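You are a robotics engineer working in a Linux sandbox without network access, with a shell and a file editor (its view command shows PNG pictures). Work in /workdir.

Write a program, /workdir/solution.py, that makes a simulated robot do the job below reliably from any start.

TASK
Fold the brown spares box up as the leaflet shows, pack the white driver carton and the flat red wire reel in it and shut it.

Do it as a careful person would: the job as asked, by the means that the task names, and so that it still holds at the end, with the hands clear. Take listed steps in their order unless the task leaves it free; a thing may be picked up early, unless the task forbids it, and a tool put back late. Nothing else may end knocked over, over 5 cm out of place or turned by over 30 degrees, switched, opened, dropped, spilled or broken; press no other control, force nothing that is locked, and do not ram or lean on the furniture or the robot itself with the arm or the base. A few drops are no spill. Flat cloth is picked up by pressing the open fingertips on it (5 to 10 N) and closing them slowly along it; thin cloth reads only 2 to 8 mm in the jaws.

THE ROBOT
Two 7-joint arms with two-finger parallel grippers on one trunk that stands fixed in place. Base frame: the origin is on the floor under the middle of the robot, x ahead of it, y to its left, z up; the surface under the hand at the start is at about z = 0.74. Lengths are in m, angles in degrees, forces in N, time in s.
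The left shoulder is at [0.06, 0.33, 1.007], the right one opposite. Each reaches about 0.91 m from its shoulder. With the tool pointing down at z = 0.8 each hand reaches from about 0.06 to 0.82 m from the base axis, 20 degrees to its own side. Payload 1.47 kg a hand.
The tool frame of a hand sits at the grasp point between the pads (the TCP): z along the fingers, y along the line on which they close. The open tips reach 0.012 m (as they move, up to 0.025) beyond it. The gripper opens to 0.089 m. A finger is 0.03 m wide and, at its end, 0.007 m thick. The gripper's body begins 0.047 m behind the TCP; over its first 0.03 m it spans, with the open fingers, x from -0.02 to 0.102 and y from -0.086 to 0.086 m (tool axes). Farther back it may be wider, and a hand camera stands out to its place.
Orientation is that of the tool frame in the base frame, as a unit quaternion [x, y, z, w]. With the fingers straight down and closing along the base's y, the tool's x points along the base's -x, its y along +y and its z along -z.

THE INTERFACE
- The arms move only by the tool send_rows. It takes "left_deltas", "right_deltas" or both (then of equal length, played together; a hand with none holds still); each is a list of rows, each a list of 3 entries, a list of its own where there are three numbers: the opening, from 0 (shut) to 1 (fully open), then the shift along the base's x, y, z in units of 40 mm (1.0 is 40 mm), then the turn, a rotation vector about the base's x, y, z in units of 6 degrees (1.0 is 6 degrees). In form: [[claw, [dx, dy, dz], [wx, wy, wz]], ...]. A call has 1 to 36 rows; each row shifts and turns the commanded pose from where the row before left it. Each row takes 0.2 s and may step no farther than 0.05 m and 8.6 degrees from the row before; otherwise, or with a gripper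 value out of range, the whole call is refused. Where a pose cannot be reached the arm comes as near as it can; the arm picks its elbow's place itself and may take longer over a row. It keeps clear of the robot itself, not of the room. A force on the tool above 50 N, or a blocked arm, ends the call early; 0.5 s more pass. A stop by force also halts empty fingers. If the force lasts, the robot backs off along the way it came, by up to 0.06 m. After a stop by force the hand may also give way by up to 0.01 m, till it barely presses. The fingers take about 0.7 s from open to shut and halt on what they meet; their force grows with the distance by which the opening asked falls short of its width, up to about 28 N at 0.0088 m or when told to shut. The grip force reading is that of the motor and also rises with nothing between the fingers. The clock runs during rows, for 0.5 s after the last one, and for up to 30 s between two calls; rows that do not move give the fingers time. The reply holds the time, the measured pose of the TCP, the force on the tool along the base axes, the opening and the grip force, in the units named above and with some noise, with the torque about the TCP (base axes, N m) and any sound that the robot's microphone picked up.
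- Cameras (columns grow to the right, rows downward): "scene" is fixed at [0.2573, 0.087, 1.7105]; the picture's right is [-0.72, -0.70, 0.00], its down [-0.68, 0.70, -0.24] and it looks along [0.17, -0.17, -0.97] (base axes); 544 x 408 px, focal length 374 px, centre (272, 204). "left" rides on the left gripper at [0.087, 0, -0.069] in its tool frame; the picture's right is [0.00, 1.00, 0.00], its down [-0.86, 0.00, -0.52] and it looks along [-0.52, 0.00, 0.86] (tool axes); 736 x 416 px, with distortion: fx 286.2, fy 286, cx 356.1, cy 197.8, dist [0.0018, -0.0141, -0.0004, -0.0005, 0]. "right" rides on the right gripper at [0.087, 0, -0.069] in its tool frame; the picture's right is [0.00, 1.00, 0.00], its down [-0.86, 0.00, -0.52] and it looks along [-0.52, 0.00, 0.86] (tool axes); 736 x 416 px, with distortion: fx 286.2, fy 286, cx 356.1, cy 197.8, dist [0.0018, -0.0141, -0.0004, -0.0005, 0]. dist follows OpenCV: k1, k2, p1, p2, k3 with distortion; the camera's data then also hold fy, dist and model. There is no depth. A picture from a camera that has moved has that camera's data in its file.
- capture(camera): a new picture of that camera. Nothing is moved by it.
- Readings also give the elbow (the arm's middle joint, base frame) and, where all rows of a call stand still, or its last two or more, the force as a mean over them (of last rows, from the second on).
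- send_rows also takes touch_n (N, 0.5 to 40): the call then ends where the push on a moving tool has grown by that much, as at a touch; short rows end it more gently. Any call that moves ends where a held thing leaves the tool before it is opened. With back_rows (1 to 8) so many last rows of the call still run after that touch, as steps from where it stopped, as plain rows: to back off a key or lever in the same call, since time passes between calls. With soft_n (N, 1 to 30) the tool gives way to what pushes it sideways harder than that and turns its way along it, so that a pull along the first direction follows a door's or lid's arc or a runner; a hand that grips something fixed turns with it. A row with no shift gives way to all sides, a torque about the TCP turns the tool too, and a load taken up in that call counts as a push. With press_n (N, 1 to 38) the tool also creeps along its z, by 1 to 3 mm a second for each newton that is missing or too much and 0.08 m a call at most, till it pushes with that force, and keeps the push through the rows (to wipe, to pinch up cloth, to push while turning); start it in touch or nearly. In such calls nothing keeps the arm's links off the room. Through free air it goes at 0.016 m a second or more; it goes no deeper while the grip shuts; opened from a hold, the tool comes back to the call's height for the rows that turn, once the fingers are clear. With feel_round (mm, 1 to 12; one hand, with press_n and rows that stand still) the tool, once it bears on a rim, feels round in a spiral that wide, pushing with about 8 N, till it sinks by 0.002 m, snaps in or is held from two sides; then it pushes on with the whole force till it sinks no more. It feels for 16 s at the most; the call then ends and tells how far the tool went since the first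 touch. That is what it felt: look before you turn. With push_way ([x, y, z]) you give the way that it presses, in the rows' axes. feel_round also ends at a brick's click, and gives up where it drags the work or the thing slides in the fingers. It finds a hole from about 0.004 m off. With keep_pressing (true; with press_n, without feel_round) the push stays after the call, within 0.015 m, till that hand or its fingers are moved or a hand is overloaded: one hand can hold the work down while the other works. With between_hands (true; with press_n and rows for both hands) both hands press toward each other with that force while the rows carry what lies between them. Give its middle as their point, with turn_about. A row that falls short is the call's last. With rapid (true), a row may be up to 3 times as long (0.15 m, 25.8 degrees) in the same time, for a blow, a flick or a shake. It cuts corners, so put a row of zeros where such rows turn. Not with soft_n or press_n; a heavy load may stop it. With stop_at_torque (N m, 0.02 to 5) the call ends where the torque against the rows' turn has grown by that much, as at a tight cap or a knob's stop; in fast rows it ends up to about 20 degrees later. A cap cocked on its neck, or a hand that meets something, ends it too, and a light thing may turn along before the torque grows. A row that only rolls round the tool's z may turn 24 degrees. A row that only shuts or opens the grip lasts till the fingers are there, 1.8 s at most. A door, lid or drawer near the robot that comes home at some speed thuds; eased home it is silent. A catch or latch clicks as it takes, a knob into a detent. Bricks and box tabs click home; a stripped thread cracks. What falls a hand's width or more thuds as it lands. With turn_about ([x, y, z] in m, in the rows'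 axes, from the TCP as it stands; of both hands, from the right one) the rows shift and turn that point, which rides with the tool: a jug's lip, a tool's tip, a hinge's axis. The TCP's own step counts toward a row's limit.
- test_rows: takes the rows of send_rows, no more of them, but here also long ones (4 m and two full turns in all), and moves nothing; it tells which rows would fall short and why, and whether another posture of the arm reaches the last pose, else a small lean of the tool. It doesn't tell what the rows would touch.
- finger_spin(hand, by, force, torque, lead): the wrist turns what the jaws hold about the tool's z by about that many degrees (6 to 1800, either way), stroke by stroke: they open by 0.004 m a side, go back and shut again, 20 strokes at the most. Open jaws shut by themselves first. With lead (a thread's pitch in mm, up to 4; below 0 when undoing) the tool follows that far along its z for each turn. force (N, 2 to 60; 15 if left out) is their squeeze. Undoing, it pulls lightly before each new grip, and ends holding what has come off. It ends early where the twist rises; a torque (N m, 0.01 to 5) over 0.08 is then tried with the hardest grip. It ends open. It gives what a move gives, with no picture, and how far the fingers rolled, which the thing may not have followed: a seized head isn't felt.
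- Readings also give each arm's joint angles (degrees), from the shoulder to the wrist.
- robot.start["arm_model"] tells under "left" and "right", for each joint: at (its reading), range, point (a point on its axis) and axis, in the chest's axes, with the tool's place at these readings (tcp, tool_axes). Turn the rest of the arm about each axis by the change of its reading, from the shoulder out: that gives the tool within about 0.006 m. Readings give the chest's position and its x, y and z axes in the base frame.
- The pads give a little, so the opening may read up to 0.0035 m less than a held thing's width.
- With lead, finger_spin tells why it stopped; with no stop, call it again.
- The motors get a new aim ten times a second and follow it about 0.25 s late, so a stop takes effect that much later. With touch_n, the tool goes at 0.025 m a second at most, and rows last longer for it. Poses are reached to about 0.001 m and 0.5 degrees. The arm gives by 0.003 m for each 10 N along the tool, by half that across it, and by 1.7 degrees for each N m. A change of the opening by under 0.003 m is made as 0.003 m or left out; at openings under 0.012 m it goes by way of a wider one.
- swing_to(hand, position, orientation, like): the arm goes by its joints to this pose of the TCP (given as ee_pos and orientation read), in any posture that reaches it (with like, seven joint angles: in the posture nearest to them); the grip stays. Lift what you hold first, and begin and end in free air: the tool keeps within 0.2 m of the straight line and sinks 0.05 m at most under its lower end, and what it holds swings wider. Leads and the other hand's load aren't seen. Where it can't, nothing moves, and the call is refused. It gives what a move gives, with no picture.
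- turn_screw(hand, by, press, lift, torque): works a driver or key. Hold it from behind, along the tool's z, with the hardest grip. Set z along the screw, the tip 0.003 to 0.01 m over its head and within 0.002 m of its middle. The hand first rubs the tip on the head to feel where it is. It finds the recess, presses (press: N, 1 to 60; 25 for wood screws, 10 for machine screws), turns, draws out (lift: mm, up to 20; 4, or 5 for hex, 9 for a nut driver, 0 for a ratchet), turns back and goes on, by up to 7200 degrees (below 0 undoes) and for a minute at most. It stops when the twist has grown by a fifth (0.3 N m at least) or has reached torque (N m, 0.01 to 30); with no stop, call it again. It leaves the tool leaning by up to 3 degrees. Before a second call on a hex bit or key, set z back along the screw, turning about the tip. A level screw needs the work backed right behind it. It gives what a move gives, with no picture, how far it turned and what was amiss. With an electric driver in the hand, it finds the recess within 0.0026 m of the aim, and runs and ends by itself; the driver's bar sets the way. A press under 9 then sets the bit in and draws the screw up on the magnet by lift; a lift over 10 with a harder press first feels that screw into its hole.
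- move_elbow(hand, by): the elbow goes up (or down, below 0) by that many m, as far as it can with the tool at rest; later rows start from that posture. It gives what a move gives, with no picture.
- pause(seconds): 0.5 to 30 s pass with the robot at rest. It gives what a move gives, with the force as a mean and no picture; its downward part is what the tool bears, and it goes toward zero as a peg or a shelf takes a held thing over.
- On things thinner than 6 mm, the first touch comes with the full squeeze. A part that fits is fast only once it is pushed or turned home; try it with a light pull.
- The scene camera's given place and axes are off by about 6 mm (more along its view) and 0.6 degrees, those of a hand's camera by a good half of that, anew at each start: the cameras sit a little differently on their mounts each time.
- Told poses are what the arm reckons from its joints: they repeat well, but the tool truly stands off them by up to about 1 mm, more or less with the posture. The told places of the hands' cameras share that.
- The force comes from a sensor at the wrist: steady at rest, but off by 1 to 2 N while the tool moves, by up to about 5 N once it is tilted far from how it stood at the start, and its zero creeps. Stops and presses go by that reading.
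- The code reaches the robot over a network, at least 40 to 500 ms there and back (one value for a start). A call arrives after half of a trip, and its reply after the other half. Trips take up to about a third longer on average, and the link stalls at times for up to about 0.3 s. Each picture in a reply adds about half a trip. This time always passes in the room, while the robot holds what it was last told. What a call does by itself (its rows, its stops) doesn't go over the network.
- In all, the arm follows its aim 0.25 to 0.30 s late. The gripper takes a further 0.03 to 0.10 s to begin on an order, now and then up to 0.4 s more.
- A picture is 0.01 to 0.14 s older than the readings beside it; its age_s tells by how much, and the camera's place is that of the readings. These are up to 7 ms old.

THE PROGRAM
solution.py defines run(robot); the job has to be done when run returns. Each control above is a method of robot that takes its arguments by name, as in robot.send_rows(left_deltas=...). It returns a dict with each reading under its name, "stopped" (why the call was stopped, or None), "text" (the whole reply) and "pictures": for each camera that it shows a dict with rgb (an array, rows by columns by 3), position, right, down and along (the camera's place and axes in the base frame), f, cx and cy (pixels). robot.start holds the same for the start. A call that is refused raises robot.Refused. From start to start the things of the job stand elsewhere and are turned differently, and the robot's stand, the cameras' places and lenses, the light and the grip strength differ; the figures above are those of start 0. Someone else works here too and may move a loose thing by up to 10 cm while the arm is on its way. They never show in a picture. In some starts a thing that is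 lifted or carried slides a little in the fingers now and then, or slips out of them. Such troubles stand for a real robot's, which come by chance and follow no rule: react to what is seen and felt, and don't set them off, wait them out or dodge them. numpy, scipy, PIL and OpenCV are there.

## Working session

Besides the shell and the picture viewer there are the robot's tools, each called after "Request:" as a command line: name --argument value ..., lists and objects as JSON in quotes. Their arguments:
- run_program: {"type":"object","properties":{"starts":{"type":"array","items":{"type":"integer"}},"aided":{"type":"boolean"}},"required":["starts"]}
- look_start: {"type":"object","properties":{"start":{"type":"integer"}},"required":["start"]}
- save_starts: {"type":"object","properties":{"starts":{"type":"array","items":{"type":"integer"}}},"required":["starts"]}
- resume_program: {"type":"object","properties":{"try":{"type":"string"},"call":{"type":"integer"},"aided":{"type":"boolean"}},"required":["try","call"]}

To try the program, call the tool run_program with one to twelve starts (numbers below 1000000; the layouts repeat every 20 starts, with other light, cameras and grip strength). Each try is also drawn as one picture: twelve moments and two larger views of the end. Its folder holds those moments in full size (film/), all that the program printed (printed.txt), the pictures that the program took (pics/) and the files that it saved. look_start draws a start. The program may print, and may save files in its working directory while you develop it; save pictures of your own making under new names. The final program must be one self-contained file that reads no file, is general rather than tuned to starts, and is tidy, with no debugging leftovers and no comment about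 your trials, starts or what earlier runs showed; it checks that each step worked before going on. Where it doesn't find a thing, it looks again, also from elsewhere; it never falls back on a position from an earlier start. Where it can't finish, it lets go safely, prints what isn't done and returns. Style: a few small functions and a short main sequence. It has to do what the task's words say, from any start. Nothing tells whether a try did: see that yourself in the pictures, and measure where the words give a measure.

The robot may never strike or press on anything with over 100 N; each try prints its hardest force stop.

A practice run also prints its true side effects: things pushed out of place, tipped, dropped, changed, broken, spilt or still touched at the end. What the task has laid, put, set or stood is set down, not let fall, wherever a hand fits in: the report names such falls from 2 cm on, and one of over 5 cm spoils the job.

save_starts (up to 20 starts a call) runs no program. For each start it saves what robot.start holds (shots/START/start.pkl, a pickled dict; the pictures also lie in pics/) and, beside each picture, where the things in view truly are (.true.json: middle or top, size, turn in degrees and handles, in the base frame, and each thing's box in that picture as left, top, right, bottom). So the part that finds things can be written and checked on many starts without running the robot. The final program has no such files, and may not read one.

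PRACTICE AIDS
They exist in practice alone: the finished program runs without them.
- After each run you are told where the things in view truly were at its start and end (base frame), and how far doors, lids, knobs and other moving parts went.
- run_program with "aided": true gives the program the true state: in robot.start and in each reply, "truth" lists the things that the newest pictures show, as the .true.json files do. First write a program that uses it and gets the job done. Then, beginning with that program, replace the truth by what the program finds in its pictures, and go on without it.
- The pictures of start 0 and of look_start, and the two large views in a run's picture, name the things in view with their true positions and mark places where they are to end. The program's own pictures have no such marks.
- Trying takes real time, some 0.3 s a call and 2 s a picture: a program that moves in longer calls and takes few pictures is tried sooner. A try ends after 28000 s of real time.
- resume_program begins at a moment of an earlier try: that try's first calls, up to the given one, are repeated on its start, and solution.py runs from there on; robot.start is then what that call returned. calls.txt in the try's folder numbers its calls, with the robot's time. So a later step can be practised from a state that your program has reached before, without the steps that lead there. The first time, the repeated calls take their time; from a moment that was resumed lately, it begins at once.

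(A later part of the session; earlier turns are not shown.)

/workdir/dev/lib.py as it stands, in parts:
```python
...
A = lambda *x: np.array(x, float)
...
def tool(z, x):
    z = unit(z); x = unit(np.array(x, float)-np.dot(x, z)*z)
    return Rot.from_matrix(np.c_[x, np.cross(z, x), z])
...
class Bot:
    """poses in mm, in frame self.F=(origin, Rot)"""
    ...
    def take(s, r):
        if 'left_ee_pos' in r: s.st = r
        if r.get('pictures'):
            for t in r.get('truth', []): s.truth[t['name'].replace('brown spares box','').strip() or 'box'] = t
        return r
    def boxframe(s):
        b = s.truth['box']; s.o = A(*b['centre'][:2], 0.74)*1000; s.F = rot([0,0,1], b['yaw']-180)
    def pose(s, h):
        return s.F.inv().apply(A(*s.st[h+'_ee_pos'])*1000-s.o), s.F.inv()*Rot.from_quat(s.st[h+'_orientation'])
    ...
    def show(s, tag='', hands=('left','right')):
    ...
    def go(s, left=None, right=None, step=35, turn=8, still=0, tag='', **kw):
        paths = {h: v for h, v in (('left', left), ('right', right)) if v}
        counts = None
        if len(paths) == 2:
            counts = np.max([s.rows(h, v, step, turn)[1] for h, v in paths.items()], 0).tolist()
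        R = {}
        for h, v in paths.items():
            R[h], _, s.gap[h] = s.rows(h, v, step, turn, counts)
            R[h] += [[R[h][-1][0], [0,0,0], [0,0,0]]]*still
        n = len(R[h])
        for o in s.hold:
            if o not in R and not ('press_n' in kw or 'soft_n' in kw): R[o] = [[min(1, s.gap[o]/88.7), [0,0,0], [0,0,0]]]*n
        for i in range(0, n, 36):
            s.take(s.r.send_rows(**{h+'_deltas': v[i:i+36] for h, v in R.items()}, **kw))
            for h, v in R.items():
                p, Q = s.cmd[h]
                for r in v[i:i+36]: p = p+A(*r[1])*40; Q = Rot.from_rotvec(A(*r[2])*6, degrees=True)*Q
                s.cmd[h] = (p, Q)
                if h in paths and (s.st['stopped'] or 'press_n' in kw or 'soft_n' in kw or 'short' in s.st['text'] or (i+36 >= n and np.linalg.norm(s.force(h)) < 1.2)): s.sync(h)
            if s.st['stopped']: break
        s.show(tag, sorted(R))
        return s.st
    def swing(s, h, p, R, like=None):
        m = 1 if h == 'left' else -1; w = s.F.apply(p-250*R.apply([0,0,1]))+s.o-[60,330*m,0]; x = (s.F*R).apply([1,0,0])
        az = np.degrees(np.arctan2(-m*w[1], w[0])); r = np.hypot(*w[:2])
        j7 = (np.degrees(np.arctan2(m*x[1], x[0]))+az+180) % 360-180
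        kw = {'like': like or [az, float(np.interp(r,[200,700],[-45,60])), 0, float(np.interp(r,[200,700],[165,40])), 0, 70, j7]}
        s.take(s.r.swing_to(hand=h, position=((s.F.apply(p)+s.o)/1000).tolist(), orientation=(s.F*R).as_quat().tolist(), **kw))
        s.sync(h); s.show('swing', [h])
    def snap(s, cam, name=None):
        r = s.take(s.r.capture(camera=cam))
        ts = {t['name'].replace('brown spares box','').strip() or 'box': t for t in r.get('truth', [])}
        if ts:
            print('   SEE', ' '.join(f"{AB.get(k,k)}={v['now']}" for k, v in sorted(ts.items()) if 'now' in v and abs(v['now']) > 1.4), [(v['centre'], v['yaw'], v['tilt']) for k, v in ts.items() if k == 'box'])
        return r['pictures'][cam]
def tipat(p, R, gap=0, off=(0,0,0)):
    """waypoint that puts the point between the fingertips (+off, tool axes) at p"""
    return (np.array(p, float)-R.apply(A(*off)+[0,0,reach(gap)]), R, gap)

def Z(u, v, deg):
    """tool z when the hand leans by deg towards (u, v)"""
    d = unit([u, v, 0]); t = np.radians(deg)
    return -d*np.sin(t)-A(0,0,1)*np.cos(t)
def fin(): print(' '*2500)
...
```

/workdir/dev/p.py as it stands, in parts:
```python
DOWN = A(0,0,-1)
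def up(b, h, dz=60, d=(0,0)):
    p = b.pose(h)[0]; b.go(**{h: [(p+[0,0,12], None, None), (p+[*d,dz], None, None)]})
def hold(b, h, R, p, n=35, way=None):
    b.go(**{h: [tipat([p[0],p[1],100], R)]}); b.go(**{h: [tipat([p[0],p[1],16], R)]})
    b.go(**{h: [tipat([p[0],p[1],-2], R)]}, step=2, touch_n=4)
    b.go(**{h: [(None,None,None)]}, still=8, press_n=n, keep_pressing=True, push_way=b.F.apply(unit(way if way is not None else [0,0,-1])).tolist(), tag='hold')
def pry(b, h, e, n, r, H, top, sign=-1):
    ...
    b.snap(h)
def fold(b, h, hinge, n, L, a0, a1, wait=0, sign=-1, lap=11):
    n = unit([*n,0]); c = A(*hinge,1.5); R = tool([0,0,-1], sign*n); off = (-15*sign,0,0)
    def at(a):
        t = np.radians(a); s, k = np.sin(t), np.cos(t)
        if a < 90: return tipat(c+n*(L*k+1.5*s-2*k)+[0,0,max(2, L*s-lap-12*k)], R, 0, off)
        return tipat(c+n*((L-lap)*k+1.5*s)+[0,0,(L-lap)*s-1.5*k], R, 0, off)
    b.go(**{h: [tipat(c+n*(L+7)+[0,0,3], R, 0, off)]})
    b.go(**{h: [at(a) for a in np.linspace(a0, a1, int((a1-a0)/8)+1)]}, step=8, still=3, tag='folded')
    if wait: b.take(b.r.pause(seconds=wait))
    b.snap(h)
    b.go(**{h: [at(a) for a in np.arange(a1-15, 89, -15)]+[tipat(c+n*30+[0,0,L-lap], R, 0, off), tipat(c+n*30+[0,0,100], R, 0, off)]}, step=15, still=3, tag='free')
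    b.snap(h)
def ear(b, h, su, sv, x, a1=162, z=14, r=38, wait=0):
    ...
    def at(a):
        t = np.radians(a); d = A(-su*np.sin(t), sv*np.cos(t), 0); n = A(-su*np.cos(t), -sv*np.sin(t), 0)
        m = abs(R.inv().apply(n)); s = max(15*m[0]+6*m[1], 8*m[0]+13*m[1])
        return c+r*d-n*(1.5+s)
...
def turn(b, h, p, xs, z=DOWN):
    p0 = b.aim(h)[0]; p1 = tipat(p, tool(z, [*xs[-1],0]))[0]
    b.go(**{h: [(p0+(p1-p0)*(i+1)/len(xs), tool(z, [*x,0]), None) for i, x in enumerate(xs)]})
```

```bash
cd /workdir; ./last 90 200
```

```text
runs/023_start0
   SEE Efb=96.6 Eff=88.5 Sf=74.6 Enb=87.1 Sn=74.2 [([0.43, -0.118, 0.741], 179.0, 0)]
[184.6] swing | l tip[-60.3 149.9 129.5] F[0.1 0.  0.3] g0.0 q[47,-2,-4,132,0,50,88]
[186.1]  | l tip[-130.6  111.5  100.7] F[0.1 0.4 0.6] g0.0 q[52,-4,4,141,-7,40,106]
[187.6]  | l tip[-131.5  110.1   14. ] F[0.5 0.  0.4] g0.0 q[51,9,4,144,-13,24,111]
[192.2] ear | l tip[-63.9  43.   13.5] F[0.7 0.4 0.4] g0.0 q[48,22,6,124,-13,31,109]
   SEE Efb=96.6 Eff=88.5 Sf=74.6 Enb=87.1 Enf=161.1 Sn=76.1 [([0.431, -0.118, 0.741], 179.0, 0)]
[196.3] free | l tip[-65.9 103.6 104.3] F[0.2 0.1 0.2] g0.0 q[43,3,7,132,-7,41,99]
   SEE Efb=96.6 Eff=88.5 Sf=74.6 Enb=87.1 Enf=87.7 Sn=76.0 [([0.431, -0.118, 0.741], 179.0, 0)]
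[199.6]  | l tip[  0.1 212.    8.3] F[ 0.1 -0.2  0.3] g0.0 q[34,15,-1,135,0,30,121]
[201.9]  | l tip[ -0.7 211.2  -0.2] F[-0.1 -0.   0.3] g0.0 q[34,16,-1,135,0,29,121] STOP 7 (left hand): the force on the tool changed by as much as w
[204.9] bite | l tip[  0.1 207.   -0.1] F[-0.5  9.6  3. ] g0.0 q[34,17,-2,134,0,30,122]
[211.2] lift | l tip[  0.6 149.7  75.9] F[ 0.  -0.2  0.1] g0.0 q[38,12,1,125,0,43,128]
   SEE IW=-1.6 Efb=96.5 Eff=88.4 Sf=74.6 Enb=87.1 Enf=87.6 Sn=76.0 WT=6.8 [([0.431, -0.119, 0.741], 179.0, 0)]
[214.1]  | l tip[  0.6 215.2  61.2] F[ 0.1 -0.3  0.5] g0.0 q[33,8,-2,134,1,39,120]
   SEE IW=-1.6 Efb=96.5 Eff=88.4 Sf=74.6 Enb=87.1 Enf=87.6 Sn=76.0 WT=6.8 [([0.431, -0.119, 0.741], 179.0, 0)]
```

```bash
cd /workdir; tail -8 runs/023_start0/calls.txt | tr '\n' ';'; cat > dev/e12.py <<'E'
def run(robot):
    b = Bot(robot); b.snap('left'); b.boxframe(); h = 'left'
    pry(b, h, (0,190.5), (0,1), 55, 12, 55, sign=1)
    fold(b, h, (0,134), (0,1), 55, 20, 125, 0, sign=1)
    R = tool(DOWN, [1,0,0])
    b.go(left=[tipat([0,150,110], R, 70)]); b.go(left=[tipat([0,150,25], R, 70)])
    b.go(left=[tipat([0,135,25], R, 0)], step=4, still=4, tag='pinch'); b.snap(h)
    b.go(left=[tipat([0,80+55*np.cos(t),25+54*np.sin(t)], R, 0) for t in np.radians(np.linspace(0,75,11)[1:])], step=8, still=2, tag='raised'); b.snap(h)
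    p = b.pose(h)[0]
    b.go(left=[(p+[0,25,0], R, 80)], step=5, still=2); up(b, h, 50); b.snap(h)
    fin()
E
./mk p e12
```

```text
80 196.8 s capture;81 199.6 s send_rows;82 201.9 s send_rows;83 204.9 s send_rows;84 211.2 s send_rows;85 211.7 s capture;86 214.1 s send_rows;87 214.5 s capture;
```

Request:
resume_program --try "023_start0" --call 80 --aided true

```text
start 0: the program ran to its end; ended at 240 s after 22 calls; force stops 0; side effects: spares box is still touched; picture: runs/024_start0/film.png
truly, at the start (base frame, m): brown spares box middle [0.463, -0.128, 0.741], turned 169.0 degrees; white driver carton middle [0.403, 0.142, 0.748], turned -105.0 degrees; brown spares box inside top [0.462, -0.13, 0.743], turned 169.0 degrees; flat red wire reel middle [0.507, 0.115, 0.748], turned -106.0 degrees; blue workshop t-shirt middle [0.628, 0.308, 0.784], its own corners (two of the hem, then the upper outer ends) [[0.722, 0.316, 0.744], [0.618, 0.289, 0.742], [0.708, 0.437, 0.752], [0.697, 0.248, 0.741]], the middle of its top edge [0.517, 0.34, 0.744], 12% lying open; brown spares box inner wall middle [0.495, 0.034, 0.741], turned to -0.0 degrees (shut 90.0, open 0.0); brown spares box wall top middle [0.489, 0.005, 0.741], turned to -0.0 degrees (shut 90.0, open 0.0); brown spares box back wall middle [0.443, -0.23, 0.741], turned to -0.0 degrees (shut 90.0, open 0.0); brown spares box right back ear middle [0.326, -0.206, 0.741], turned to 0.0 degrees (shut 90.0, open 0.0); brown spares box lid middle [0.423, -0.327, 0.741], turned to 0.0 degrees (shut 90.0, open 0.0); brown spares box front wall middle [0.483, -0.026, 0.741], turned to -0.0 degrees (shut 90.0, open 0.0); brown spares box right lid wing middle [0.317,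 -0.31, 0.741], turned to 0.0 degrees (shut 90.0, open 0.0); brown spares box right front ear middle [0.366, -0.004, 0.741], turned to -0.0 degrees (shut 90.0, open 0.0); brown spares box right side middle [0.346, -0.105, 0.741], turned to -0.0 degrees (shut 90.0, open 0.0); brown spares box left back ear middle [0.56, -0.252, 0.741], turned to 0.0 degrees (shut 90.0, open 0.0); brown spares box left lid wing middle [0.529, -0.352, 0.741], turned to 0.0 degrees (shut 90.0, open 0.0)
truly, at the end (base frame, m): brown spares box middle [0.432, -0.119, 0.741], turned 179.0 degrees; white driver carton middle [0.419, 0.237, 0.748], turned -105.0 degrees; brown spares box inside top [0.432, -0.121, 0.743], turned 179.0 degrees; flat red wire reel middle [0.507, 0.115, 0.748], turned -106.0 degrees; brown spares box back wall middle [0.431, -0.223, 0.742], turned to 0.3 degrees (shut 90.0, open 0.0); brown spares box left back ear middle [0.502, -0.19, 0.776], turned to 96.5 degrees (shut 90.0, open 0.0); brown spares box right back ear middle [0.361, -0.193, 0.775], turned to 87.1 degrees (shut 90.0, open 0.0); brown spares box inner wall middle [0.434, 0.004, 0.805], turned to 0.7 degrees (shut 90.0, open 0.0); brown spares box left side middle [0.531, -0.12, 0.768], turned to 74.6 degrees (shut 90.0, open 0.0); brown spares box right side middle [0.334, -0.118, 0.768], turned to 76.0 degrees (shut 90.0, open 0.0); brown spares box wall top middle [0.434, 0.004, 0.775], turned to 55.1 degrees (shut 90.0, open 0.0); brown spares box front wall middle [0.434, -0.019, 0.757], turned to 33.0 degrees (shut 90.0, open 0.0); brown spares box left front ear middle [0.504, -0.046, 0.776], turned to 88.4 degrees (shut 90.0, open 0.0); brown spares box right front ear middle [0.363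, -0.044, 0.775], turned to 87.7 degrees (shut 90.0, open 0.0); brown spares box lid middle [0.429, -0.322, 0.742], turned to -0.3 degrees (shut 90.0, open 0.0); brown spares box left lid wing middle [0.537, -0.327, 0.742], turned to 0.1 degrees (shut 90.0, open 0.0)
truly, parts that move: brown spares box inner wall turns from 90 (shut) to 0 (open) degrees: -0 at the start, -4.2 to 15 on the way, 0.7 at the end; brown spares box wall top turns from 90 (shut) to 0 (open) degrees: -0 at the start, -0 to 108.1 on the way, 55.1 at the end; brown spares box back wall turns from 90 (shut) to 0 (open) degrees: -0 at the start, -0 to 0.9 on the way, 0.3 at the end; brown spares box right back ear turns from 90 (shut) to 0 (open) degrees: 0 at the start, 0 to 87.1 on the way, 87.1 at the end; brown spares box lid turns from 90 (shut) to 0 (open) degrees: 0 at the start, -0.3 to 0 on the way, -0.3 at the end; brown spares box front wall turns from 90 (shut) to 0 (open) degrees: -0 at the start, -0 to 68.4 on the way, 33 at the end; brown spares box right lid wing turns from 90 (shut) to 0 (open) degrees: 0 at the start, 0 to 0 on the way, 0 at the end; brown spares box right front ear turns from 90 (shut) to 0 (open) degrees: -0 at the start, -1.1 to 161.3 on the way, 87.7 at the end
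```

```bash
cd /workdir; ./last 90 200
```

```text
runs/024_start0
   SEE Efb=96.6 Eff=88.5 Sf=74.6 Enb=87.1 Enf=87.8 Sn=76.0 [([0.431, -0.118, 0.741], 179.0, 0)]
[200.2]  | l tip[ -0.6 211.4   8.5] F[ 0.2 -0.4  0.4] g0.0 q[34,15,-2,134,1,30,121]
[202.5]  | l tip[ -0.4 211.4  -0. ] F[ 0.  -0.4  0.6] g0.0 q[34,17,-2,134,1,29,121] STOP 7 (left hand): the force on the tool changed by as much as w
[205.6] bite | l tip[  0.7 207.1  -0. ] F[-0.8 10.2  3.4] g0.0 q[35,17,-2,133,0,30,122]
[209.8] lift | l tip[  1.1 185.7  45.8] F[-1.9  7.4  4.5] g0.0 q[37,12,-2,130,0,38,124]
   SEE IW=15.0 Efb=96.5 Eff=88.4 Sf=74.6 Enb=87.1 Enf=87.8 Sn=76.0 WT=36.6 [([0.431, -0.119, 0.741], 179.0, 0)]
[212.1]  | l tip[ -0.2 211.4  36.2] F[-0.1 -0.2  0.1] g0.0 q[35,11,-2,134,1,35,121]
   SEE Efb=96.5 Eff=88.4 Sf=74.6 Enb=87.1 Enf=87.8 Sn=76.0 WT=13.8 [([0.431, -0.119, 0.741], 179.0, 0)]
[213.7]  | l tip[ -0.3 211.5   4.6] F[-0.3 -0.1  0. ] g0.0 q[35,16,-2,134,1,30,121]
[219.5] folded | l tip[  1.6 126.3  39.3] F[0.9 2.4 1.7] g0.0 q[41,18,0,123,0,39,130]
   SEE FW=4.5 IW=10.2 Efb=96.5 Eff=88.4 Sf=74.6 Enb=87.1 Enf=87.8 Sn=76.0 WT=108.1 [([0.432, -0.12, 0.741], 179.0, 0)]
[223.4] free | l tip[  0.2 179.2 101.6] F[-0.1 -0.1  0.3] g0.0 q[37,6,-1,128,0,46,124]
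   SEE Efb=96.5 Eff=88.4 Sf=74.6 Enb=87.1 Enf=87.8 Sn=76.0 WT=56.8 [([0.432, -0.12, 0.741], 179.0, 0)]
[227.2]  | l tip[  0.3 151.2 109.7] F[0.  0.  0.4] g70.0 q[32,9,6,124,-1,48,38]
[228.8]  | l tip[ -0.3 148.7  25.3] F[ 0.1 -0.3  0.5] g70.0 q[33,19,6,126,-3,35,40]
[231.2] pinch | l tip[  0.9 131.9  26.2] F[ 0.6 -4.   0.6] g2.7 q[34,19,6,124,-3,36,42]
   SEE FW=2.5 IW=7.6 Efb=96.5 Eff=88.4 Sf=74.6 Enb=87.1 Enf=87.8 Sn=76.0 WT=79.0 [([0.432, -0.12, 0.741], 179.0, 0)]
[235.0] raised | l tip[ 0.  95.4 77. ] F[-0.5  1.3 -6.2] g2.7 q[36,18,8,117,-3,46,45]
   SEE FW=68.4 IW=-4.2 Efb=96.5 Eff=88.4 Sf=74.6 Enb=87.1 Enf=87.8 Sn=76.0 WT=25.3 [([0.432, -0.119, 0.742], 179.0, 1)]
[238.0]  | l tip[  0.3 119.9  86.3] F[-0.2 -0.3  0.3] g79.9 q[34,15,7,121,-3,44,42]
[239.5]  | l tip[  0.1 121.5 136.4] F[ 0.2 -0.1  0.2] g79.9 q[34,10,8,118,-2,52,42]
   SEE FW=33.0 Efb=96.5 Eff=88.4 Sf=74.6 Enb=87.1 Enf=87.7 Sn=76.0 WT=55.1 [([0.432, -0.119, 0.741], 179.0, 0)]
```

```bash
cd /workdir; tail -2 runs/024_start0/calls.txt | tr '\n' ';'; cat > dev/e13.py <<'E'
def run(robot):
    b = Bot(robot); b.snap('left'); b.boxframe(); h = 'left'
    R = tool(DOWN, [1,0,0])
    F1 = lambda v, z, g=50: tipat([0,v+g/2,z], R, g)
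    b.go(left=[F1(160,120), F1(160,66)])
    for v, z in ((120,68),(90,70),(66,70),(51,64),(41,56),(40,45),(40,30),(40,12)):
        b.go(left=[F1(v,z)], step=5, still=2, tag=f'{v},{z}'); b.snap(h)
    for g in (30,18,10,0):
        b.go(left=[tipat([0,78.5-max(g,9.7)/2,12], R, g)], step=3, still=3, tag=f'g{g}'); b.snap(h)
    b.go(left=[(None,None,40)], still=3); b.snap(h)
    up(b, h, 90); b.snap(h)
    fin()
E
./mk p e13
```

```text
101 239.5 s send_rows;102 239.9 s capture;
```

Request:
resume_program --try "024_start0" --call 102 --aided true

```text
start 0: the program ran to its end; ended at 289 s after 30 calls; force stops 0; side effects: spares box is still touched; spares box inner is still touched; picture: runs/025_start0/film.png
truly, at the start (base frame, m): brown spares box middle [0.463, -0.128, 0.741], turned 169.0 degrees; white driver carton middle [0.403, 0.142, 0.748], turned -105.0 degrees; brown spares box inside top [0.462, -0.13, 0.743], turned 169.0 degrees; flat red wire reel middle [0.507, 0.115, 0.748], turned -106.0 degrees; blue workshop t-shirt middle [0.628, 0.308, 0.784], its own corners (two of the hem, then the upper outer ends) [[0.722, 0.316, 0.744], [0.618, 0.289, 0.742], [0.708, 0.437, 0.752], [0.697, 0.248, 0.741]], the middle of its top edge [0.517, 0.34, 0.744], 12% lying open; brown spares box inner wall middle [0.495, 0.034, 0.741], turned to -0.0 degrees (shut 90.0, open 0.0); brown spares box wall top middle [0.489, 0.005, 0.741], turned to -0.0 degrees (shut 90.0, open 0.0); brown spares box back wall middle [0.443, -0.23, 0.741], turned to -0.0 degrees (shut 90.0, open 0.0); brown spares box right back ear middle [0.326, -0.206, 0.741], turned to 0.0 degrees (shut 90.0, open 0.0); brown spares box lid middle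 [0.423, -0.327, 0.741], turned to 0.0 degrees (shut 90.0, open 0.0); brown spares box front wall middle [0.483, -0.026, 0.741], turned to -0.0 degrees (shut 90.0, open 0.0); brown spares box right lid wing middle [0.317, -0.31, 0.741], turned to 0.0 degrees (shut 90.0, open 0.0); brown spares box right front ear middle [0.366, -0.004, 0.741], turned to -0.0 degrees (shut 90.0, open 0.0); brown spares box right side middle [0.346, -0.105, 0.741], turned to -0.0 degrees (shut 90.0, open 0.0); brown spares box left back ear middle [0.56, -0.252, 0.741], turned to 0.0 degrees (shut 90.0, open 0.0); brown spares box left lid wing middle [0.529, -0.352, 0.741], turned to 0.0 degrees (shut 90.0, open 0.0)
truly, at the end (base frame, m): brown spares box middle [0.433, -0.119, 0.741], turned 179.0 degrees; white driver carton middle [0.419, 0.237, 0.748], turned -105.0 degrees; flat red wire reel middle [0.507, 0.115, 0.748], turned -106.0 degrees; brown spares box inner wall middle [0.433, -0.071, 0.814], turned to 1.5 degrees (shut 90.0, open 0.0); brown spares box wall top middle [0.434, -0.045, 0.798], turned to 59.6 degrees (shut 90.0, open 0.0); brown spares box back wall middle [0.431, -0.223, 0.742], turned to 0.3 degrees (shut 90.0, open 0.0); brown spares box front wall middle [0.434, -0.042, 0.769], turned to 88.9 degrees (shut 90.0, open 0.0); brown spares box left back ear middle [0.506, -0.19, 0.778], turned to 96.5 degrees (shut 90.0, open 0.0); brown spares box right back ear middle [0.357, -0.193, 0.778], turned to 87.0 degrees (shut 90.0, open 0.0); brown spares box left front ear middle [0.51, -0.057, 0.777], turned to 110.3 degrees (shut 90.0, open 0.0); brown spares box right front ear middle [0.357, -0.055, 0.777], turned to 110.9 degrees (shut 90.0, open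 0.0); brown spares box left side middle [0.534, -0.121, 0.767], turned to 68.5 degrees (shut 90.0, open 0.0); brown spares box right side middle [0.331, -0.118, 0.767], turned to 67.5 degrees (shut 90.0, open 0.0); brown spares box lid middle [0.43, -0.322, 0.742], turned to -0.3 degrees (shut 90.0, open 0.0); brown spares box left lid wing middle [0.538, -0.327, 0.742], turned to 0.1 degrees (shut 90.0, open 0.0); brown spares box right lid wing middle [0.322, -0.324, 0.742], turned to 0.0 degrees (shut 90.0, open 0.0)
truly, parts that move: brown spares box inner wall turns from 90 (shut) to 0 (open) degrees: -0 at the start, -4.2 to 15 on the way, 1.5 at the end; brown spares box wall top turns from 90 (shut) to 0 (open) degrees: -0 at the start, -0 to 108.1 on the way, 59.6 at the end; brown spares box back wall turns from 90 (shut) to 0 (open) degrees: -0 at the start, -0 to 0.9 on the way, 0.3 at the end; brown spares box right back ear turns from 90 (shut) to 0 (open) degrees: 0 at the start, 0 to 87.1 on the way, 87 at the end; brown spares box lid turns from 90 (shut) to 0 (open) degrees: 0 at the start, -0.3 to 0 on the way, -0.3 at the end; brown spares box front wall turns from 90 (shut) to 0 (open) degrees: -0 at the start, -0 to 109.6 on the way, 88.9 at the end; brown spares box right lid wing turns from 90 (shut) to 0 (open) degrees: 0 at the start, 0 to 0 on the way, 0 at the end; brown spares box right front ear turns from 90 (shut) to 0 (open) degrees: -0 at the start, -0 to 155.8 on the way, 110.9 at the end
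```

```bash
cd /workdir; ./last 90 200
```

```text
runs/025_start0
   SEE FW=33.0 Efb=96.5 Eff=88.4 Sf=74.6 Enb=87.1 Enf=87.7 Sn=76.0 WT=55.1 [([0.432, -0.119, 0.741], 179.0, 0)]
[242.3]  | l tip[ -0.2 184.5  66. ] F[-0.1 -0.3  0.1] g50.0 q[30,10,5,129,-1,41,35]
[245.2] 120,68 | l tip[ -0.5 145.6  67.7] F[0.  0.5 1. ] g50.0 q[33,14,6,124,-3,42,40]
   SEE FW=39.5 IW=2.2 Efb=96.5 Eff=88.4 Sf=74.6 Enb=87.1 Enf=87.7 Sn=76.0 WT=69.6 [([0.432, -0.119, 0.741], 179.0, 0)]
[248.4] 90,70 | l tip[  0.3 115.   69.7] F[-0.9  1.2  1.1] g50.0 q[34,17,7,120,-3,44,43]
   SEE FW=58.0 IW=3.1 Efb=96.5 Eff=88.4 Sf=74.6 Enb=87.1 Enf=87.7 Sn=76.0 WT=77.2 [([0.432, -0.119, 0.741], 179.0, 0)]
[251.3] 66,70 | l tip[ 0.1 90.5 69.9] F[-0.4  1.2  1.9] g50.3 q[36,19,8,116,-3,45,45]
   SEE FW=66.8 IW=3.7 Efb=96.5 Eff=90.0 Sf=74.6 Enb=87.0 Enf=88.3 Sn=76.0 WT=81.9 [([0.432, -0.119, 0.741], 179.0, 0)]
[253.9] 51,64 | l tip[ 0.4 75.8 64.4] F[0.6 1.5 2.3] g50.7 q[37,22,8,114,-4,45,47]
   SEE FW=72.2 IW=3.7 Efb=96.5 Eff=98.7 Sf=75.1 Enb=87.0 Enf=97.0 Sn=76.3 WT=81.7 [([0.432, -0.119, 0.741], 179.0, 0)]
[256.4] 41,56 | l tip[ 0.3 64.1 58.1] F[0.8 0.2 4.8] g52.0 q[38,23,8,112,-4,45,48]
   SEE FW=78.5 IW=4.2 Efb=96.5 Eff=109.3 Sf=77.0 Enb=87.0 Enf=107.4 Sn=78.0 WT=81.7 [([0.432, -0.119, 0.741], 179.0, 0)]
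[258.8] 40,45 | l tip[ 0.5 62.1 53.8] F[-3.4  2.3 17.1] g54.1 q[38,24,8,112,-4,44,48]
   SEE FW=88.4 IW=4.3 Efb=96.5 Eff=126.2 Sf=82.4 Enb=87.0 Enf=123.9 Sn=83.0 WT=81.3 [([0.432, -0.119, 0.741], 179.0, 0)]
[261.4] 40,30 | l tip[ 1.3 71.2 38.3] F[-5.8 15.8 21. ] g63.6 q[38,26,8,113,-5,42,48]
   SEE FW=92.5 IW=2.8 Efb=96.5 Eff=132.5 Sf=85.2 Enb=87.0 Enf=138.0 Sn=85.7 WT=81.3 [([0.432, -0.119, 0.741], 179.0, 0)]
[264.1] 40,12 | l tip[ 1.7 62.7 20.3] F[ 0.7  1.1 10.2] g67.3 q[38,28,8,113,-5,39,48]
   SEE FW=108.3 Efb=96.5 Eff=155.7 Sf=63.1 Enb=87.0 Enf=155.7 Sn=63.1 WT=74.8 [([0.433, -0.119, 0.741], 179.0, 0)]
[266.4] g30 | l tip[ 1.5 61.8 22.2] F[0.7 0.8 9. ] g66.0 q[38,28,8,113,-5,39,48]
   SEE FW=109.6 Efb=96.5 Eff=153.4 Sf=61.1 Enb=87.0 Enf=153.3 Sn=61.0 WT=70.3 [([0.433, -0.119, 0.741], 179.0, 0)]
[269.1] g18 | l tip[ 1.8 65.  23.8] F[ 1.6 -2.5 10.4] g65.6 q[38,27,8,113,-5,39,48]
   SEE FW=105.6 Efb=96.5 Eff=152.2 Sf=60.9 Enb=87.0 Enf=152.0 Sn=60.7 WT=73.5 [([0.433, -0.119, 0.741], 179.0, 0)]
[271.5] g10 | l tip[ 1.7 69.6 23.5] F[ 1.3 -2.  10.2] g66.0 q[38,27,8,114,-5,38,48]
   SEE FW=100.8 IW=1.5 Efb=96.5 Eff=152.3 Sf=61.2 Enb=87.0 Enf=152.0 Sn=60.8 WT=79.3 [([0.433, -0.119, 0.741], 179.0, 0)]
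[278.6] g0 | l tip[ 1.8 70.1 22.7] F[ 1.3 -1.7 10.1] g66.6 q[38,27,8,114,-5,38,48]
   SEE FW=100.4 IW=1.8 Efb=96.5 Eff=152.9 Sf=61.4 Enb=87.0 Enf=152.5 Sn=61.0 WT=80.7 [([0.433, -0.119, 0.741], 179.0, 0)]
[286.6]  | l tip[ 1.8 66.3 28.7] F[-2.2 -1.2 10.5] g61.2 q[38,26,8,114,-4,39,47]
   SEE FW=104.5 IW=1.7 Efb=96.5 Eff=146.4 Sf=62.8 Enb=87.0 Enf=146.2 Sn=62.3 WT=66.8 [([0.433, -0.119, 0.741], 179.0, 0)]
[288.4]  | l tip[ 1.5 66.6 75.2] F[0.7 0.7 1.4] g42.2 q[38,21,8,112,-4,47,47] STOP 3 (left hand): the held thing left the tool; the commanded p
   SEE FW=87.0 IW=1.5 Efb=96.5 Eff=107.0 Sf=67.9 Enb=87.0 Enf=107.6 Sn=66.8 WT=59.6 [([0.433, -0.119, 0.741], 179.0, 0)]
```

```bash
cd /workdir; python3 - <<'E'
s=open('dev/p.py').read()
s=s.replace("""    if wait: b.take(b.r.pause(seconds=wait))
    b.snap(h)
    b.go(**{h: [at(a) for a in np.arange(a1-15""","""    if push:
        t = np.radians(a1); way = b.F.apply(-n*np.sin(t)+[0,0,np.cos(t)]).tolist()
        b.go(**{h: [(None,None,None)]}, still=10, press_n=push, push_way=way, tag='push')
    if wait: b.take(b.r.pause(seconds=wait))
    b.snap(h)
    b.go(**{h: [at(a) for a in np.arange(a1-15""")
s=s.replace("sign=-1, lap=11):","sign=-1, lap=11, push=0):")
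s+='''
def nudge(b, h, su, v, x):
    R = tool(DOWN, x); n = A(su,0,0); m = abs(R.inv().apply(n)); s = max(15*m[0]+6*m[1], 8*m[0]+13*m[1])
    P = lambda d, z: tipat([su*(93+s+d), v, z], R)
    b.go(**{h: [P(20,100), P(20,35), P(-1,35), P(-1,35), P(-1,35), P(12,35), P(12,100)]}, step=25, tag='nudge'); b.snap(h)
'''
open('dev/p.py','w').write(s)
s=open('dev/lib.py').read()
s=s.replace("        s.show(tag, sorted(R))","        if tag or 'short' in s.st['text'] or (s.st['stopped'] and 'touch_n' not in kw): s.show(tag, sorted(R))")
open('dev/lib.py','w').write(s)
E
cat > dev/e14.py <<'E'
def run(robot):
    b = Bot(robot); b.boxframe()
    RL = tool(Z(0,1,30), [1,0,0])
    b.swing('left', *tipat([0,60,130], RL)[:2])
    b.swing('right', *tipat([-170,-20,120], tool([0,0,-1],[1,0,0]))[:2])
    hold(b, 'left', RL, [0,40], 35, [-0.3,0,-1])
    pry(b, 'right', (-146.5,-10), (-1,0), 55, 14, 50)
    fold(b, 'right', (-91.5,-10), (-1,0), 55, 20, 138, 20, push=9)
    up(b, 'left', 100, (0,60))
    b.snap('right'); b.boxframe()
    R = tool(DOWN, [0,1,0])
    b.go(right=[tipat([-95,-10,100], R, 50)]); b.go(right=[tipat([-95,-10,15], R, 50)])
    b.go(right=[tipat([-91.5,-10,15], R, 0)], still=4, tag='pinch')
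    b.o = A(425,-120,740); b.F = Rot.identity()
    b.go(right=[tipat([-91.5,-10,15], R, 0)], step=10, turn=3, still=2)
    b.go(right=[(None,None,50)], still=3); up(b, 'right', 90)
    b.snap('right'); b.boxframe()
    b.go(right=[tipat([100,-60,110], tool(DOWN,[-1,0,0]))])
    hold(b, 'left', RL, [-20,45], 35)
    pry(b, 'right', (146.5,-20), (1,0), 55, 14, 45)
    b.boxframe()
    fold(b, 'right', (91.5,-20), (1,0), 55, 20, 138, 20, push=9)
    ear(b, 'right', 1, -1, [-1,0,0])
    turn(b, 'right', [-100,-130,110], [(0,1),(1,0)])
    ear(b, 'right', -1, -1, [1,0,0])
    up(b, 'left', 110, (0,100))
    hold(b, 'right', tool(Z(0,-1,30), [1,0,0]), [0,-20], 30)
    b.snap('left'); b.boxframe()
    ear(b, 'left', 1, 1, [1,1,0]); nudge(b, 'left', 1, 55, [1,1,0])
    ear(b, 'left', -1, 1, [1,1,0]); nudge(b, 'left', -1, 55, [1,1,0])
    h = 'left'
    pry(b, h, (0,190.5), (0,1), 55, 12, 55, sign=1)
    fold(b, h, (0,134), (0,1), 55, 20, 125, 0, sign=1)
    R = tool(DOWN, [1,0,0])
    b.go(left=[tipat([0,150,110], R, 70)]); b.go(left=[tipat([0,150,25], R, 70)])
    b.go(left=[tipat([0,134,25], R, 0)], step=4, still=4, tag='pinch')
    b.go(left=[tipat([0,80+54*np.cos(t),25+50*np.sin(t)], R, 0) for t in np.radians(np.linspace(0,75,11)[1:])], step=8, still=2, tag='raised'); b.snap(h)
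    p = b.pose(h)[0]
    b.go(left=[(p+[0,25,0], R, 80)], step=5, still=2); up(b, h, 50); b.snap(h)
    fin()
E
./mk p e14
```

```text
(no output)
```

Request:
run_program --starts '[0]' --aided true

```text
start 0: the program ran to its end; ended at 266 s after 103 calls; force stops 0; side effects: spares box is still touched; picture: runs/026_start0/film.png
truly, at the start (base frame, m): brown spares box middle [0.463, -0.128, 0.741], turned 169.0 degrees; white driver carton middle [0.403, 0.142, 0.748], turned -105.0 degrees; brown spares box inside top [0.462, -0.13, 0.743], turned 169.0 degrees; flat red wire reel middle [0.507, 0.115, 0.748], turned -106.0 degrees; blue workshop t-shirt middle [0.628, 0.308, 0.784], its own corners (two of the hem, then the upper outer ends) [[0.722, 0.316, 0.744], [0.618, 0.289, 0.742], [0.708, 0.437, 0.752], [0.697, 0.248, 0.741]], the middle of its top edge [0.517, 0.34, 0.744], 12% lying open; brown spares box inner wall middle [0.495, 0.034, 0.741], turned to -0.0 degrees (shut 90.0, open 0.0); brown spares box wall top middle [0.489, 0.005, 0.741], turned to -0.0 degrees (shut 90.0, open 0.0); brown spares box back wall middle [0.443, -0.23, 0.741], turned to -0.0 degrees (shut 90.0, open 0.0); brown spares box right back ear middle [0.326, -0.206, 0.741], turned to 0.0 degrees (shut 90.0, open 0.0); brown spares box lid middle [0.423, -0.327, 0.741], turned to 0.0 degrees (shut 90.0, open 0.0); brown spares box front wall middle [0.483, -0.026, 0.741], turned to -0.0 degrees (shut 90.0, open 0.0); brown spares box right lid wing middle [0.317, -0.31, 0.741], turned to 0.0 degrees (shut 90.0, open 0.0); brown spares box right front ear middle [0.366, -0.004, 0.741], turned to -0.0 degrees (shut 90.0, open 0.0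); brown spares box right side middle [0.346, -0.105, 0.741], turned to -0.0 degrees (shut 90.0, open 0.0); brown spares box left back ear middle [0.56, -0.252, 0.741], turned to 0.0 degrees (shut 90.0, open 0.0); brown spares box left lid wing middle [0.529, -0.352, 0.741], turned to 0.0 degrees (shut 90.0, open 0.0)
truly, at the end (base frame, m): brown spares box middle [0.431, -0.124, 0.741], turned 179.0 degrees; white driver carton middle [0.403, 0.142, 0.748], turned -105.0 degrees; brown spares box inside top [0.431, -0.125, 0.743], turned 179.0 degrees; flat red wire reel middle [0.558, 0.105, 0.748], turned -103.0 degrees; brown spares box back wall middle [0.429, -0.228, 0.741], turned to 0.2 degrees (shut 90.0, open 0.0); brown spares box right back ear middle [0.364, -0.196, 0.772], turned to 88.2 degrees (shut 90.0, open 0.0); brown spares box left back ear middle [0.495, -0.199, 0.772], turned to 89.2 degrees (shut 90.0, open 0.0); brown spares box inner wall middle [0.434, 0.0, 0.805], turned to 0.3 degrees (shut 90.0, open 0.0); brown spares box right side middle [0.337, -0.122, 0.769], turned to 83.7 degrees (shut 90.0, open 0.0); brown spares box left side middle [0.525, -0.126, 0.769], turned to 84.4 degrees (shut 90.0, open 0.0); brown spares box wall top middle [0.434, -0.001, 0.775], turned to 54.4 degrees (shut 90.0, open 0.0); brown spares box right front ear middle [0.367, -0.048, 0.772], turned to 88.1 degrees (shut 90.0, open 0.0); brown spares box left front ear middle [0.498, -0.049, 0.772], turned to 85.1 degrees (shut 90.0, open 0.0); brown spares box front wall middle [0.433, -0.024, 0.757], turned to 32.9 degrees (shut 90.0, open 0.0); brown spares box lid middle [0.427, -0.327, 0.742], turned to -0.2 degrees (shut 90.0, open 0.0); brown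 spares box right lid wing middle [0.319, -0.328, 0.742], turned to 0.0 degrees (shut 90.0, open 0.0)
truly, parts that move: brown spares box inner wall turns from 90 (shut) to 0 (open) degrees: -0 at the start, -6.6 to 14.9 on the way, 0.3 at the end; brown spares box wall top turns from 90 (shut) to 0 (open) degrees: -0 at the start, -0 to 109.8 on the way, 54.4 at the end; brown spares box back wall turns from 90 (shut) to 0 (open) degrees: -0 at the start, -0.5 to 0.2 on the way, 0.2 at the end; brown spares box right back ear turns from 90 (shut) to 0 (open) degrees: 0 at the start, -10.2 to 162.4 on the way, 88.2 at the end; brown spares box lid turns from 90 (shut) to 0 (open) degrees: 0 at the start, -0.2 to 0.2 on the way, -0.2 at the end; brown spares box front wall turns from 90 (shut) to 0 (open) degrees: -0 at the start, -0 to 68 on the way, 32.9 at the end; brown spares box right lid wing turns from 90 (shut) to 0 (open) degrees: 0 at the start, 0 to 0 on the way, 0 at the end; brown spares box right front ear turns from 90 (shut) to 0 (open) degrees: -0 at the start, -10.2 to 162.6 on the way, 88.1 at the end
```

```bash
cd /workdir; ./last 90 170;  tail -1 $(ls -d runs/* | tail -1)/calls.txt
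```

```text
runs/026_start0
[3.6] swing | l tip[  0.2  66.1 140.4] F[0.  0.4 0.3] g88.7 q[8,19,30,115,29,39,3]
[8.3] swing | r tip[-169.9  -20.   132.2] F[-0.7  0.1  0. ] g88.7 q[27,-24,16,154,8,50,47]
[16.9] hold | l tip[-0.1 40.3  2.9] F[-4.8  7.6 29.6] g0.0 q[11,37,30,115,29,21,-4]
[24.2] bite | r tip[-160.   -11.7    0.4] F[-12.   -0.8   5.2] g0.0 q[23,1,19,157,0,23,52]
[28.1] lift | r tip[-140.9  -13.3   41.7] F[-9.7 -4.1  4.7] g0.0 q[22,-6,17,154,4,33,48]
   SEE Sn=48.0 [([0.466, -0.13, 0.741], 170.0, 0)]
   SEE Sn=20.5 [([0.466, -0.13, 0.741], 170.0, 0)]
[37.9] folded | r tip[-75.  -10.5  33.2] F[-1.9 -0.6  3. ] g0.0 q[18,3,14,146,-1,31,44]
[41.0] push | r tip[-71.8 -10.5  30.3] F[-3.6 -0.7  5.3] g0.0 q[18,4,14,145,-2,31,44]
   SEE Enb=-10.2 Enf=-10.2 Sn=139.6 [([0.466, -0.131, 0.741], 170.0, 0)]
[66.2] free | r tip[-137.1  -10.6  100.4] F[-0.2  0.1 -0.2] g0.0 q[23,-16,17,151,6,44,46]
   SEE Sn=83.2 [([0.466, -0.131, 0.741], 170.0, 0)]
   SEE Sn=83.1 [([0.463, -0.129, 0.742], 170.0, 0)]
[75.9] pinch | r tip[-91.5 -11.   14.2] F[-0.1 -0.  -0.3] g2.7 q[29,4,4,149,0,27,-46]
   SEE Sn=83.2 [([0.426, -0.119, 0.742], 180.0, 0)]
[94.0] hold | l tip[-19.   43.1   2.6] F[-7.   8.1 29.4] g0.0 q[8,30,40,131,44,6,-4]
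[101.5] bite | r tip[160.9 -22.8   5.4] F[11.5 -1.2 -0.6] g0.0 q[23,32,-3,109,2,38,-161]
[105.2] lift | r tip[138.7 -22.   44.2] F[ 7. -2.  4.] g0.0 q[23,25,-3,112,1,42,-160]
   SEE Sf=55.1 Sn=83.1 [([0.426, -0.123, 0.741], 179.0, 0)]
   SEE Sf=25.4 Sn=83.1 [([0.426, -0.123, 0.741], 179.0, 0)]
[116.7] folded | r tip[ 76.6 -20.1  34.2] F[ 3.3 -1.   1.7] g0.0 q[23,17,0,126,0,36,-156]
[119.7] push | r tip[ 73.4 -19.8  30.8] F[ 4.9 -1.6  4.8] g0.0 q[23,17,0,127,0,35,-156]
   SEE Efb=-13.8 Eff=-13.8 Sf=141.4 Sn=83.1 [([0.427, -0.123, 0.741], 179.0, 0)]
[144.8] free | r tip[133.1 -20.9  98.1] F[-0.1  0.  -0.3] g0.0 q[20,19,0,111,0,51,-158]
   SEE Sf=84.3 Sn=83.1 [([0.427, -0.123, 0.741], 179.0, 0)]
[154.1] ear | r tip[ 64.1 -42.2  13.7] F[-0.6 -0.1 -0.1] g0.0 q[19,20,1,125,3,41,-161]
   SEE Efb=159.5 Sf=78.4 Sn=83.1 [([0.427, -0.124, 0.741], 179.0, 0)]
[158.2] free | r tip[  65.9 -104.   104.5] F[-0.2  0.1 -0.1] g0.0 q[13,7,0,125,2,54,-168]
   SEE Efb=89.3 Sf=76.1 Sn=83.1 [([0.427, -0.124, 0.741], 179.0, 0)]
[171.8] ear | r tip[-64.1 -42.2  14.2] F[ 0.4 -0.1 -0.1] g0.0 q[-3,-3,33,160,-4,17,35]
   SEE Efb=89.3 Sf=76.1 Enb=162.4 Sn=77.7 [([0.428, -0.124, 0.741], 179.0, 0)]
[175.9] free | r tip[ -65.9 -104.   103.3] F[-0.2 -0.3 -0.1] g0.0 q[2,-28,21,161,11,40,13]
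   SEE Efb=89.3 Sf=76.1 Enb=88.3 Sn=75.4 [([0.428, -0.124, 0.741], 179.0, 0)]
[187.6] hold | r tip[  0.6 -20.3   3.8] F[-8.  -3.1 26.1] g0.0 q[12,12,5,144,66,31,-42]
   SEE Efb=89.3 Sf=76.1 Enb=88.3 Sn=75.4 [([0.428, -0.123, 0.741], 179.0, 0)]
[196.8] ear | l tip[65.6 41.8 13.6] F[-0.6  0.4  0.3] g0.0 q[26,43,20,89,-11,55,92]
   SEE Efb=89.3 Eff=157.5 Sf=74.9 Enb=88.3 Sn=75.4 [([0.429, -0.123, 0.741], 179.0, 0)]
[200.8] free | l tip[ 66.1 104.8 103.8] F[-0.2 -0.1  0.3] g0.0 q[20,28,21,97,-7,61,86]
   SEE Efb=89.3 Eff=85.1 Sf=74.0 Enb=88.3 Sn=75.4 [([0.429, -0.123, 0.741], 179.0, 0)]
[205.8] nudge | l tip[121.1  55.4  99.6] F[-0.3  0.1  0.1] g0.0 q[26,39,19,81,-14,62,91]
   SEE Efb=89.2 Eff=85.1 Sf=84.9 Enb=88.3 Sn=75.4 [([0.429, -0.122, 0.741], 179.0, 0)]
[215.0] ear | l tip[-63.8  42.4  14. ] F[0.4 0.2 0.1] g0.0 q[32,24,22,122,-25,34,118]
   SEE Efb=89.2 Eff=85.1 Sf=84.9 Enb=88.3 Enf=162.5 Sn=77.9 [([0.429, -0.122, 0.741], 179.0, 0)]
[219.1] free | l tip[-65.5 103.9 104.3] F[-0.2 -0.1  0.3] g0.0 q[24,4,27,131,-10,42,102]
   SEE Efb=89.2 Eff=85.1 Sf=84.9 Enb=88.3 Enf=88.1 Sn=77.8 [([0.429, -0.122, 0.741], 179.0, 0)]
[223.3] nudge | l tip[-120.1   55.   100.5] F[ 0.1 -0.5  0.6] g0.0 q[28,8,30,126,-6,46,106]
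   SEE Efb=89.2 Eff=85.1 Sf=84.9 Enb=88.3 Enf=88.1 Sn=83.8 [([0.429, -0.122, 0.741], 179.0, 0)]
[231.8] bite | l tip[  0.5 207.7  -0.3] F[-1.1 10.4  4.7] g0.0 q[17,18,16,133,-10,30,131]
[236.1] lift | l tip[  1.  187.   45.4] F[-1.8  7.3  4.6] g0.0 q[17,13,18,130,-7,38,130]
   SEE IW=14.9 Efb=89.2 Eff=85.1 Sf=84.8 Enb=88.3 Enf=88.1 Sn=83.7 WT=36.5 [([0.43, -0.123, 0.741], 179.0, 0)]
   SEE Efb=89.2 Eff=85.1 Sf=84.8 Enb=88.3 Enf=88.1 Sn=83.7 WT=13.8 [([0.43, -0.123, 0.741], 179.0, 0)]
[245.6] folded | l tip[  0.5 126.8  38.4] F[0.5 2.4 1.7] g0.0 q[24,20,18,122,-9,39,137]
   SEE FW=4.5 IW=10.1 Efb=89.2 Eff=85.1 Sf=84.8 Enb=88.2 Enf=88.1 Sn=83.7 WT=109.8 [([0.431, -0.124, 0.741], 179.0, 0)]
[249.5] free | l tip[ -0.4 179.6 100.9] F[-0.3 -0.1  0.4] g0.0 q[18,6,18,128,-2,46,127]
   SEE Efb=89.2 Eff=85.1 Sf=84.8 Enb=88.2 Enf=88.1 Sn=83.7 WT=57.7 [([0.431, -0.124, 0.741], 179.0, 0)]
[257.6] pinch | l tip[  0.2 132.5  25.6] F[ 0.7 -2.4  0.5] g2.7 q[16,21,25,124,-15,37,50]
[260.8] raised | l tip[ 0.2 96.2 74.3] F[-1.3  4.7  2.6] g2.7 q[19,20,27,116,-13,46,52]
   SEE FW=68.0 IW=-6.6 Efb=89.2 Eff=86.1 Sf=84.4 Enb=88.2 Enf=88.1 Sn=83.7 WT=29.4 [([0.431, -0.124, 0.741], 179.0, 0)]
   SEE FW=32.9 Efb=89.2 Eff=85.1 Sf=84.4 Enb=88.2 Enf=88.1 Sn=83.7 WT=54.4 [([0.431, -0.124, 0.741], 179.0, 0)]
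103 265.9 s capture
```

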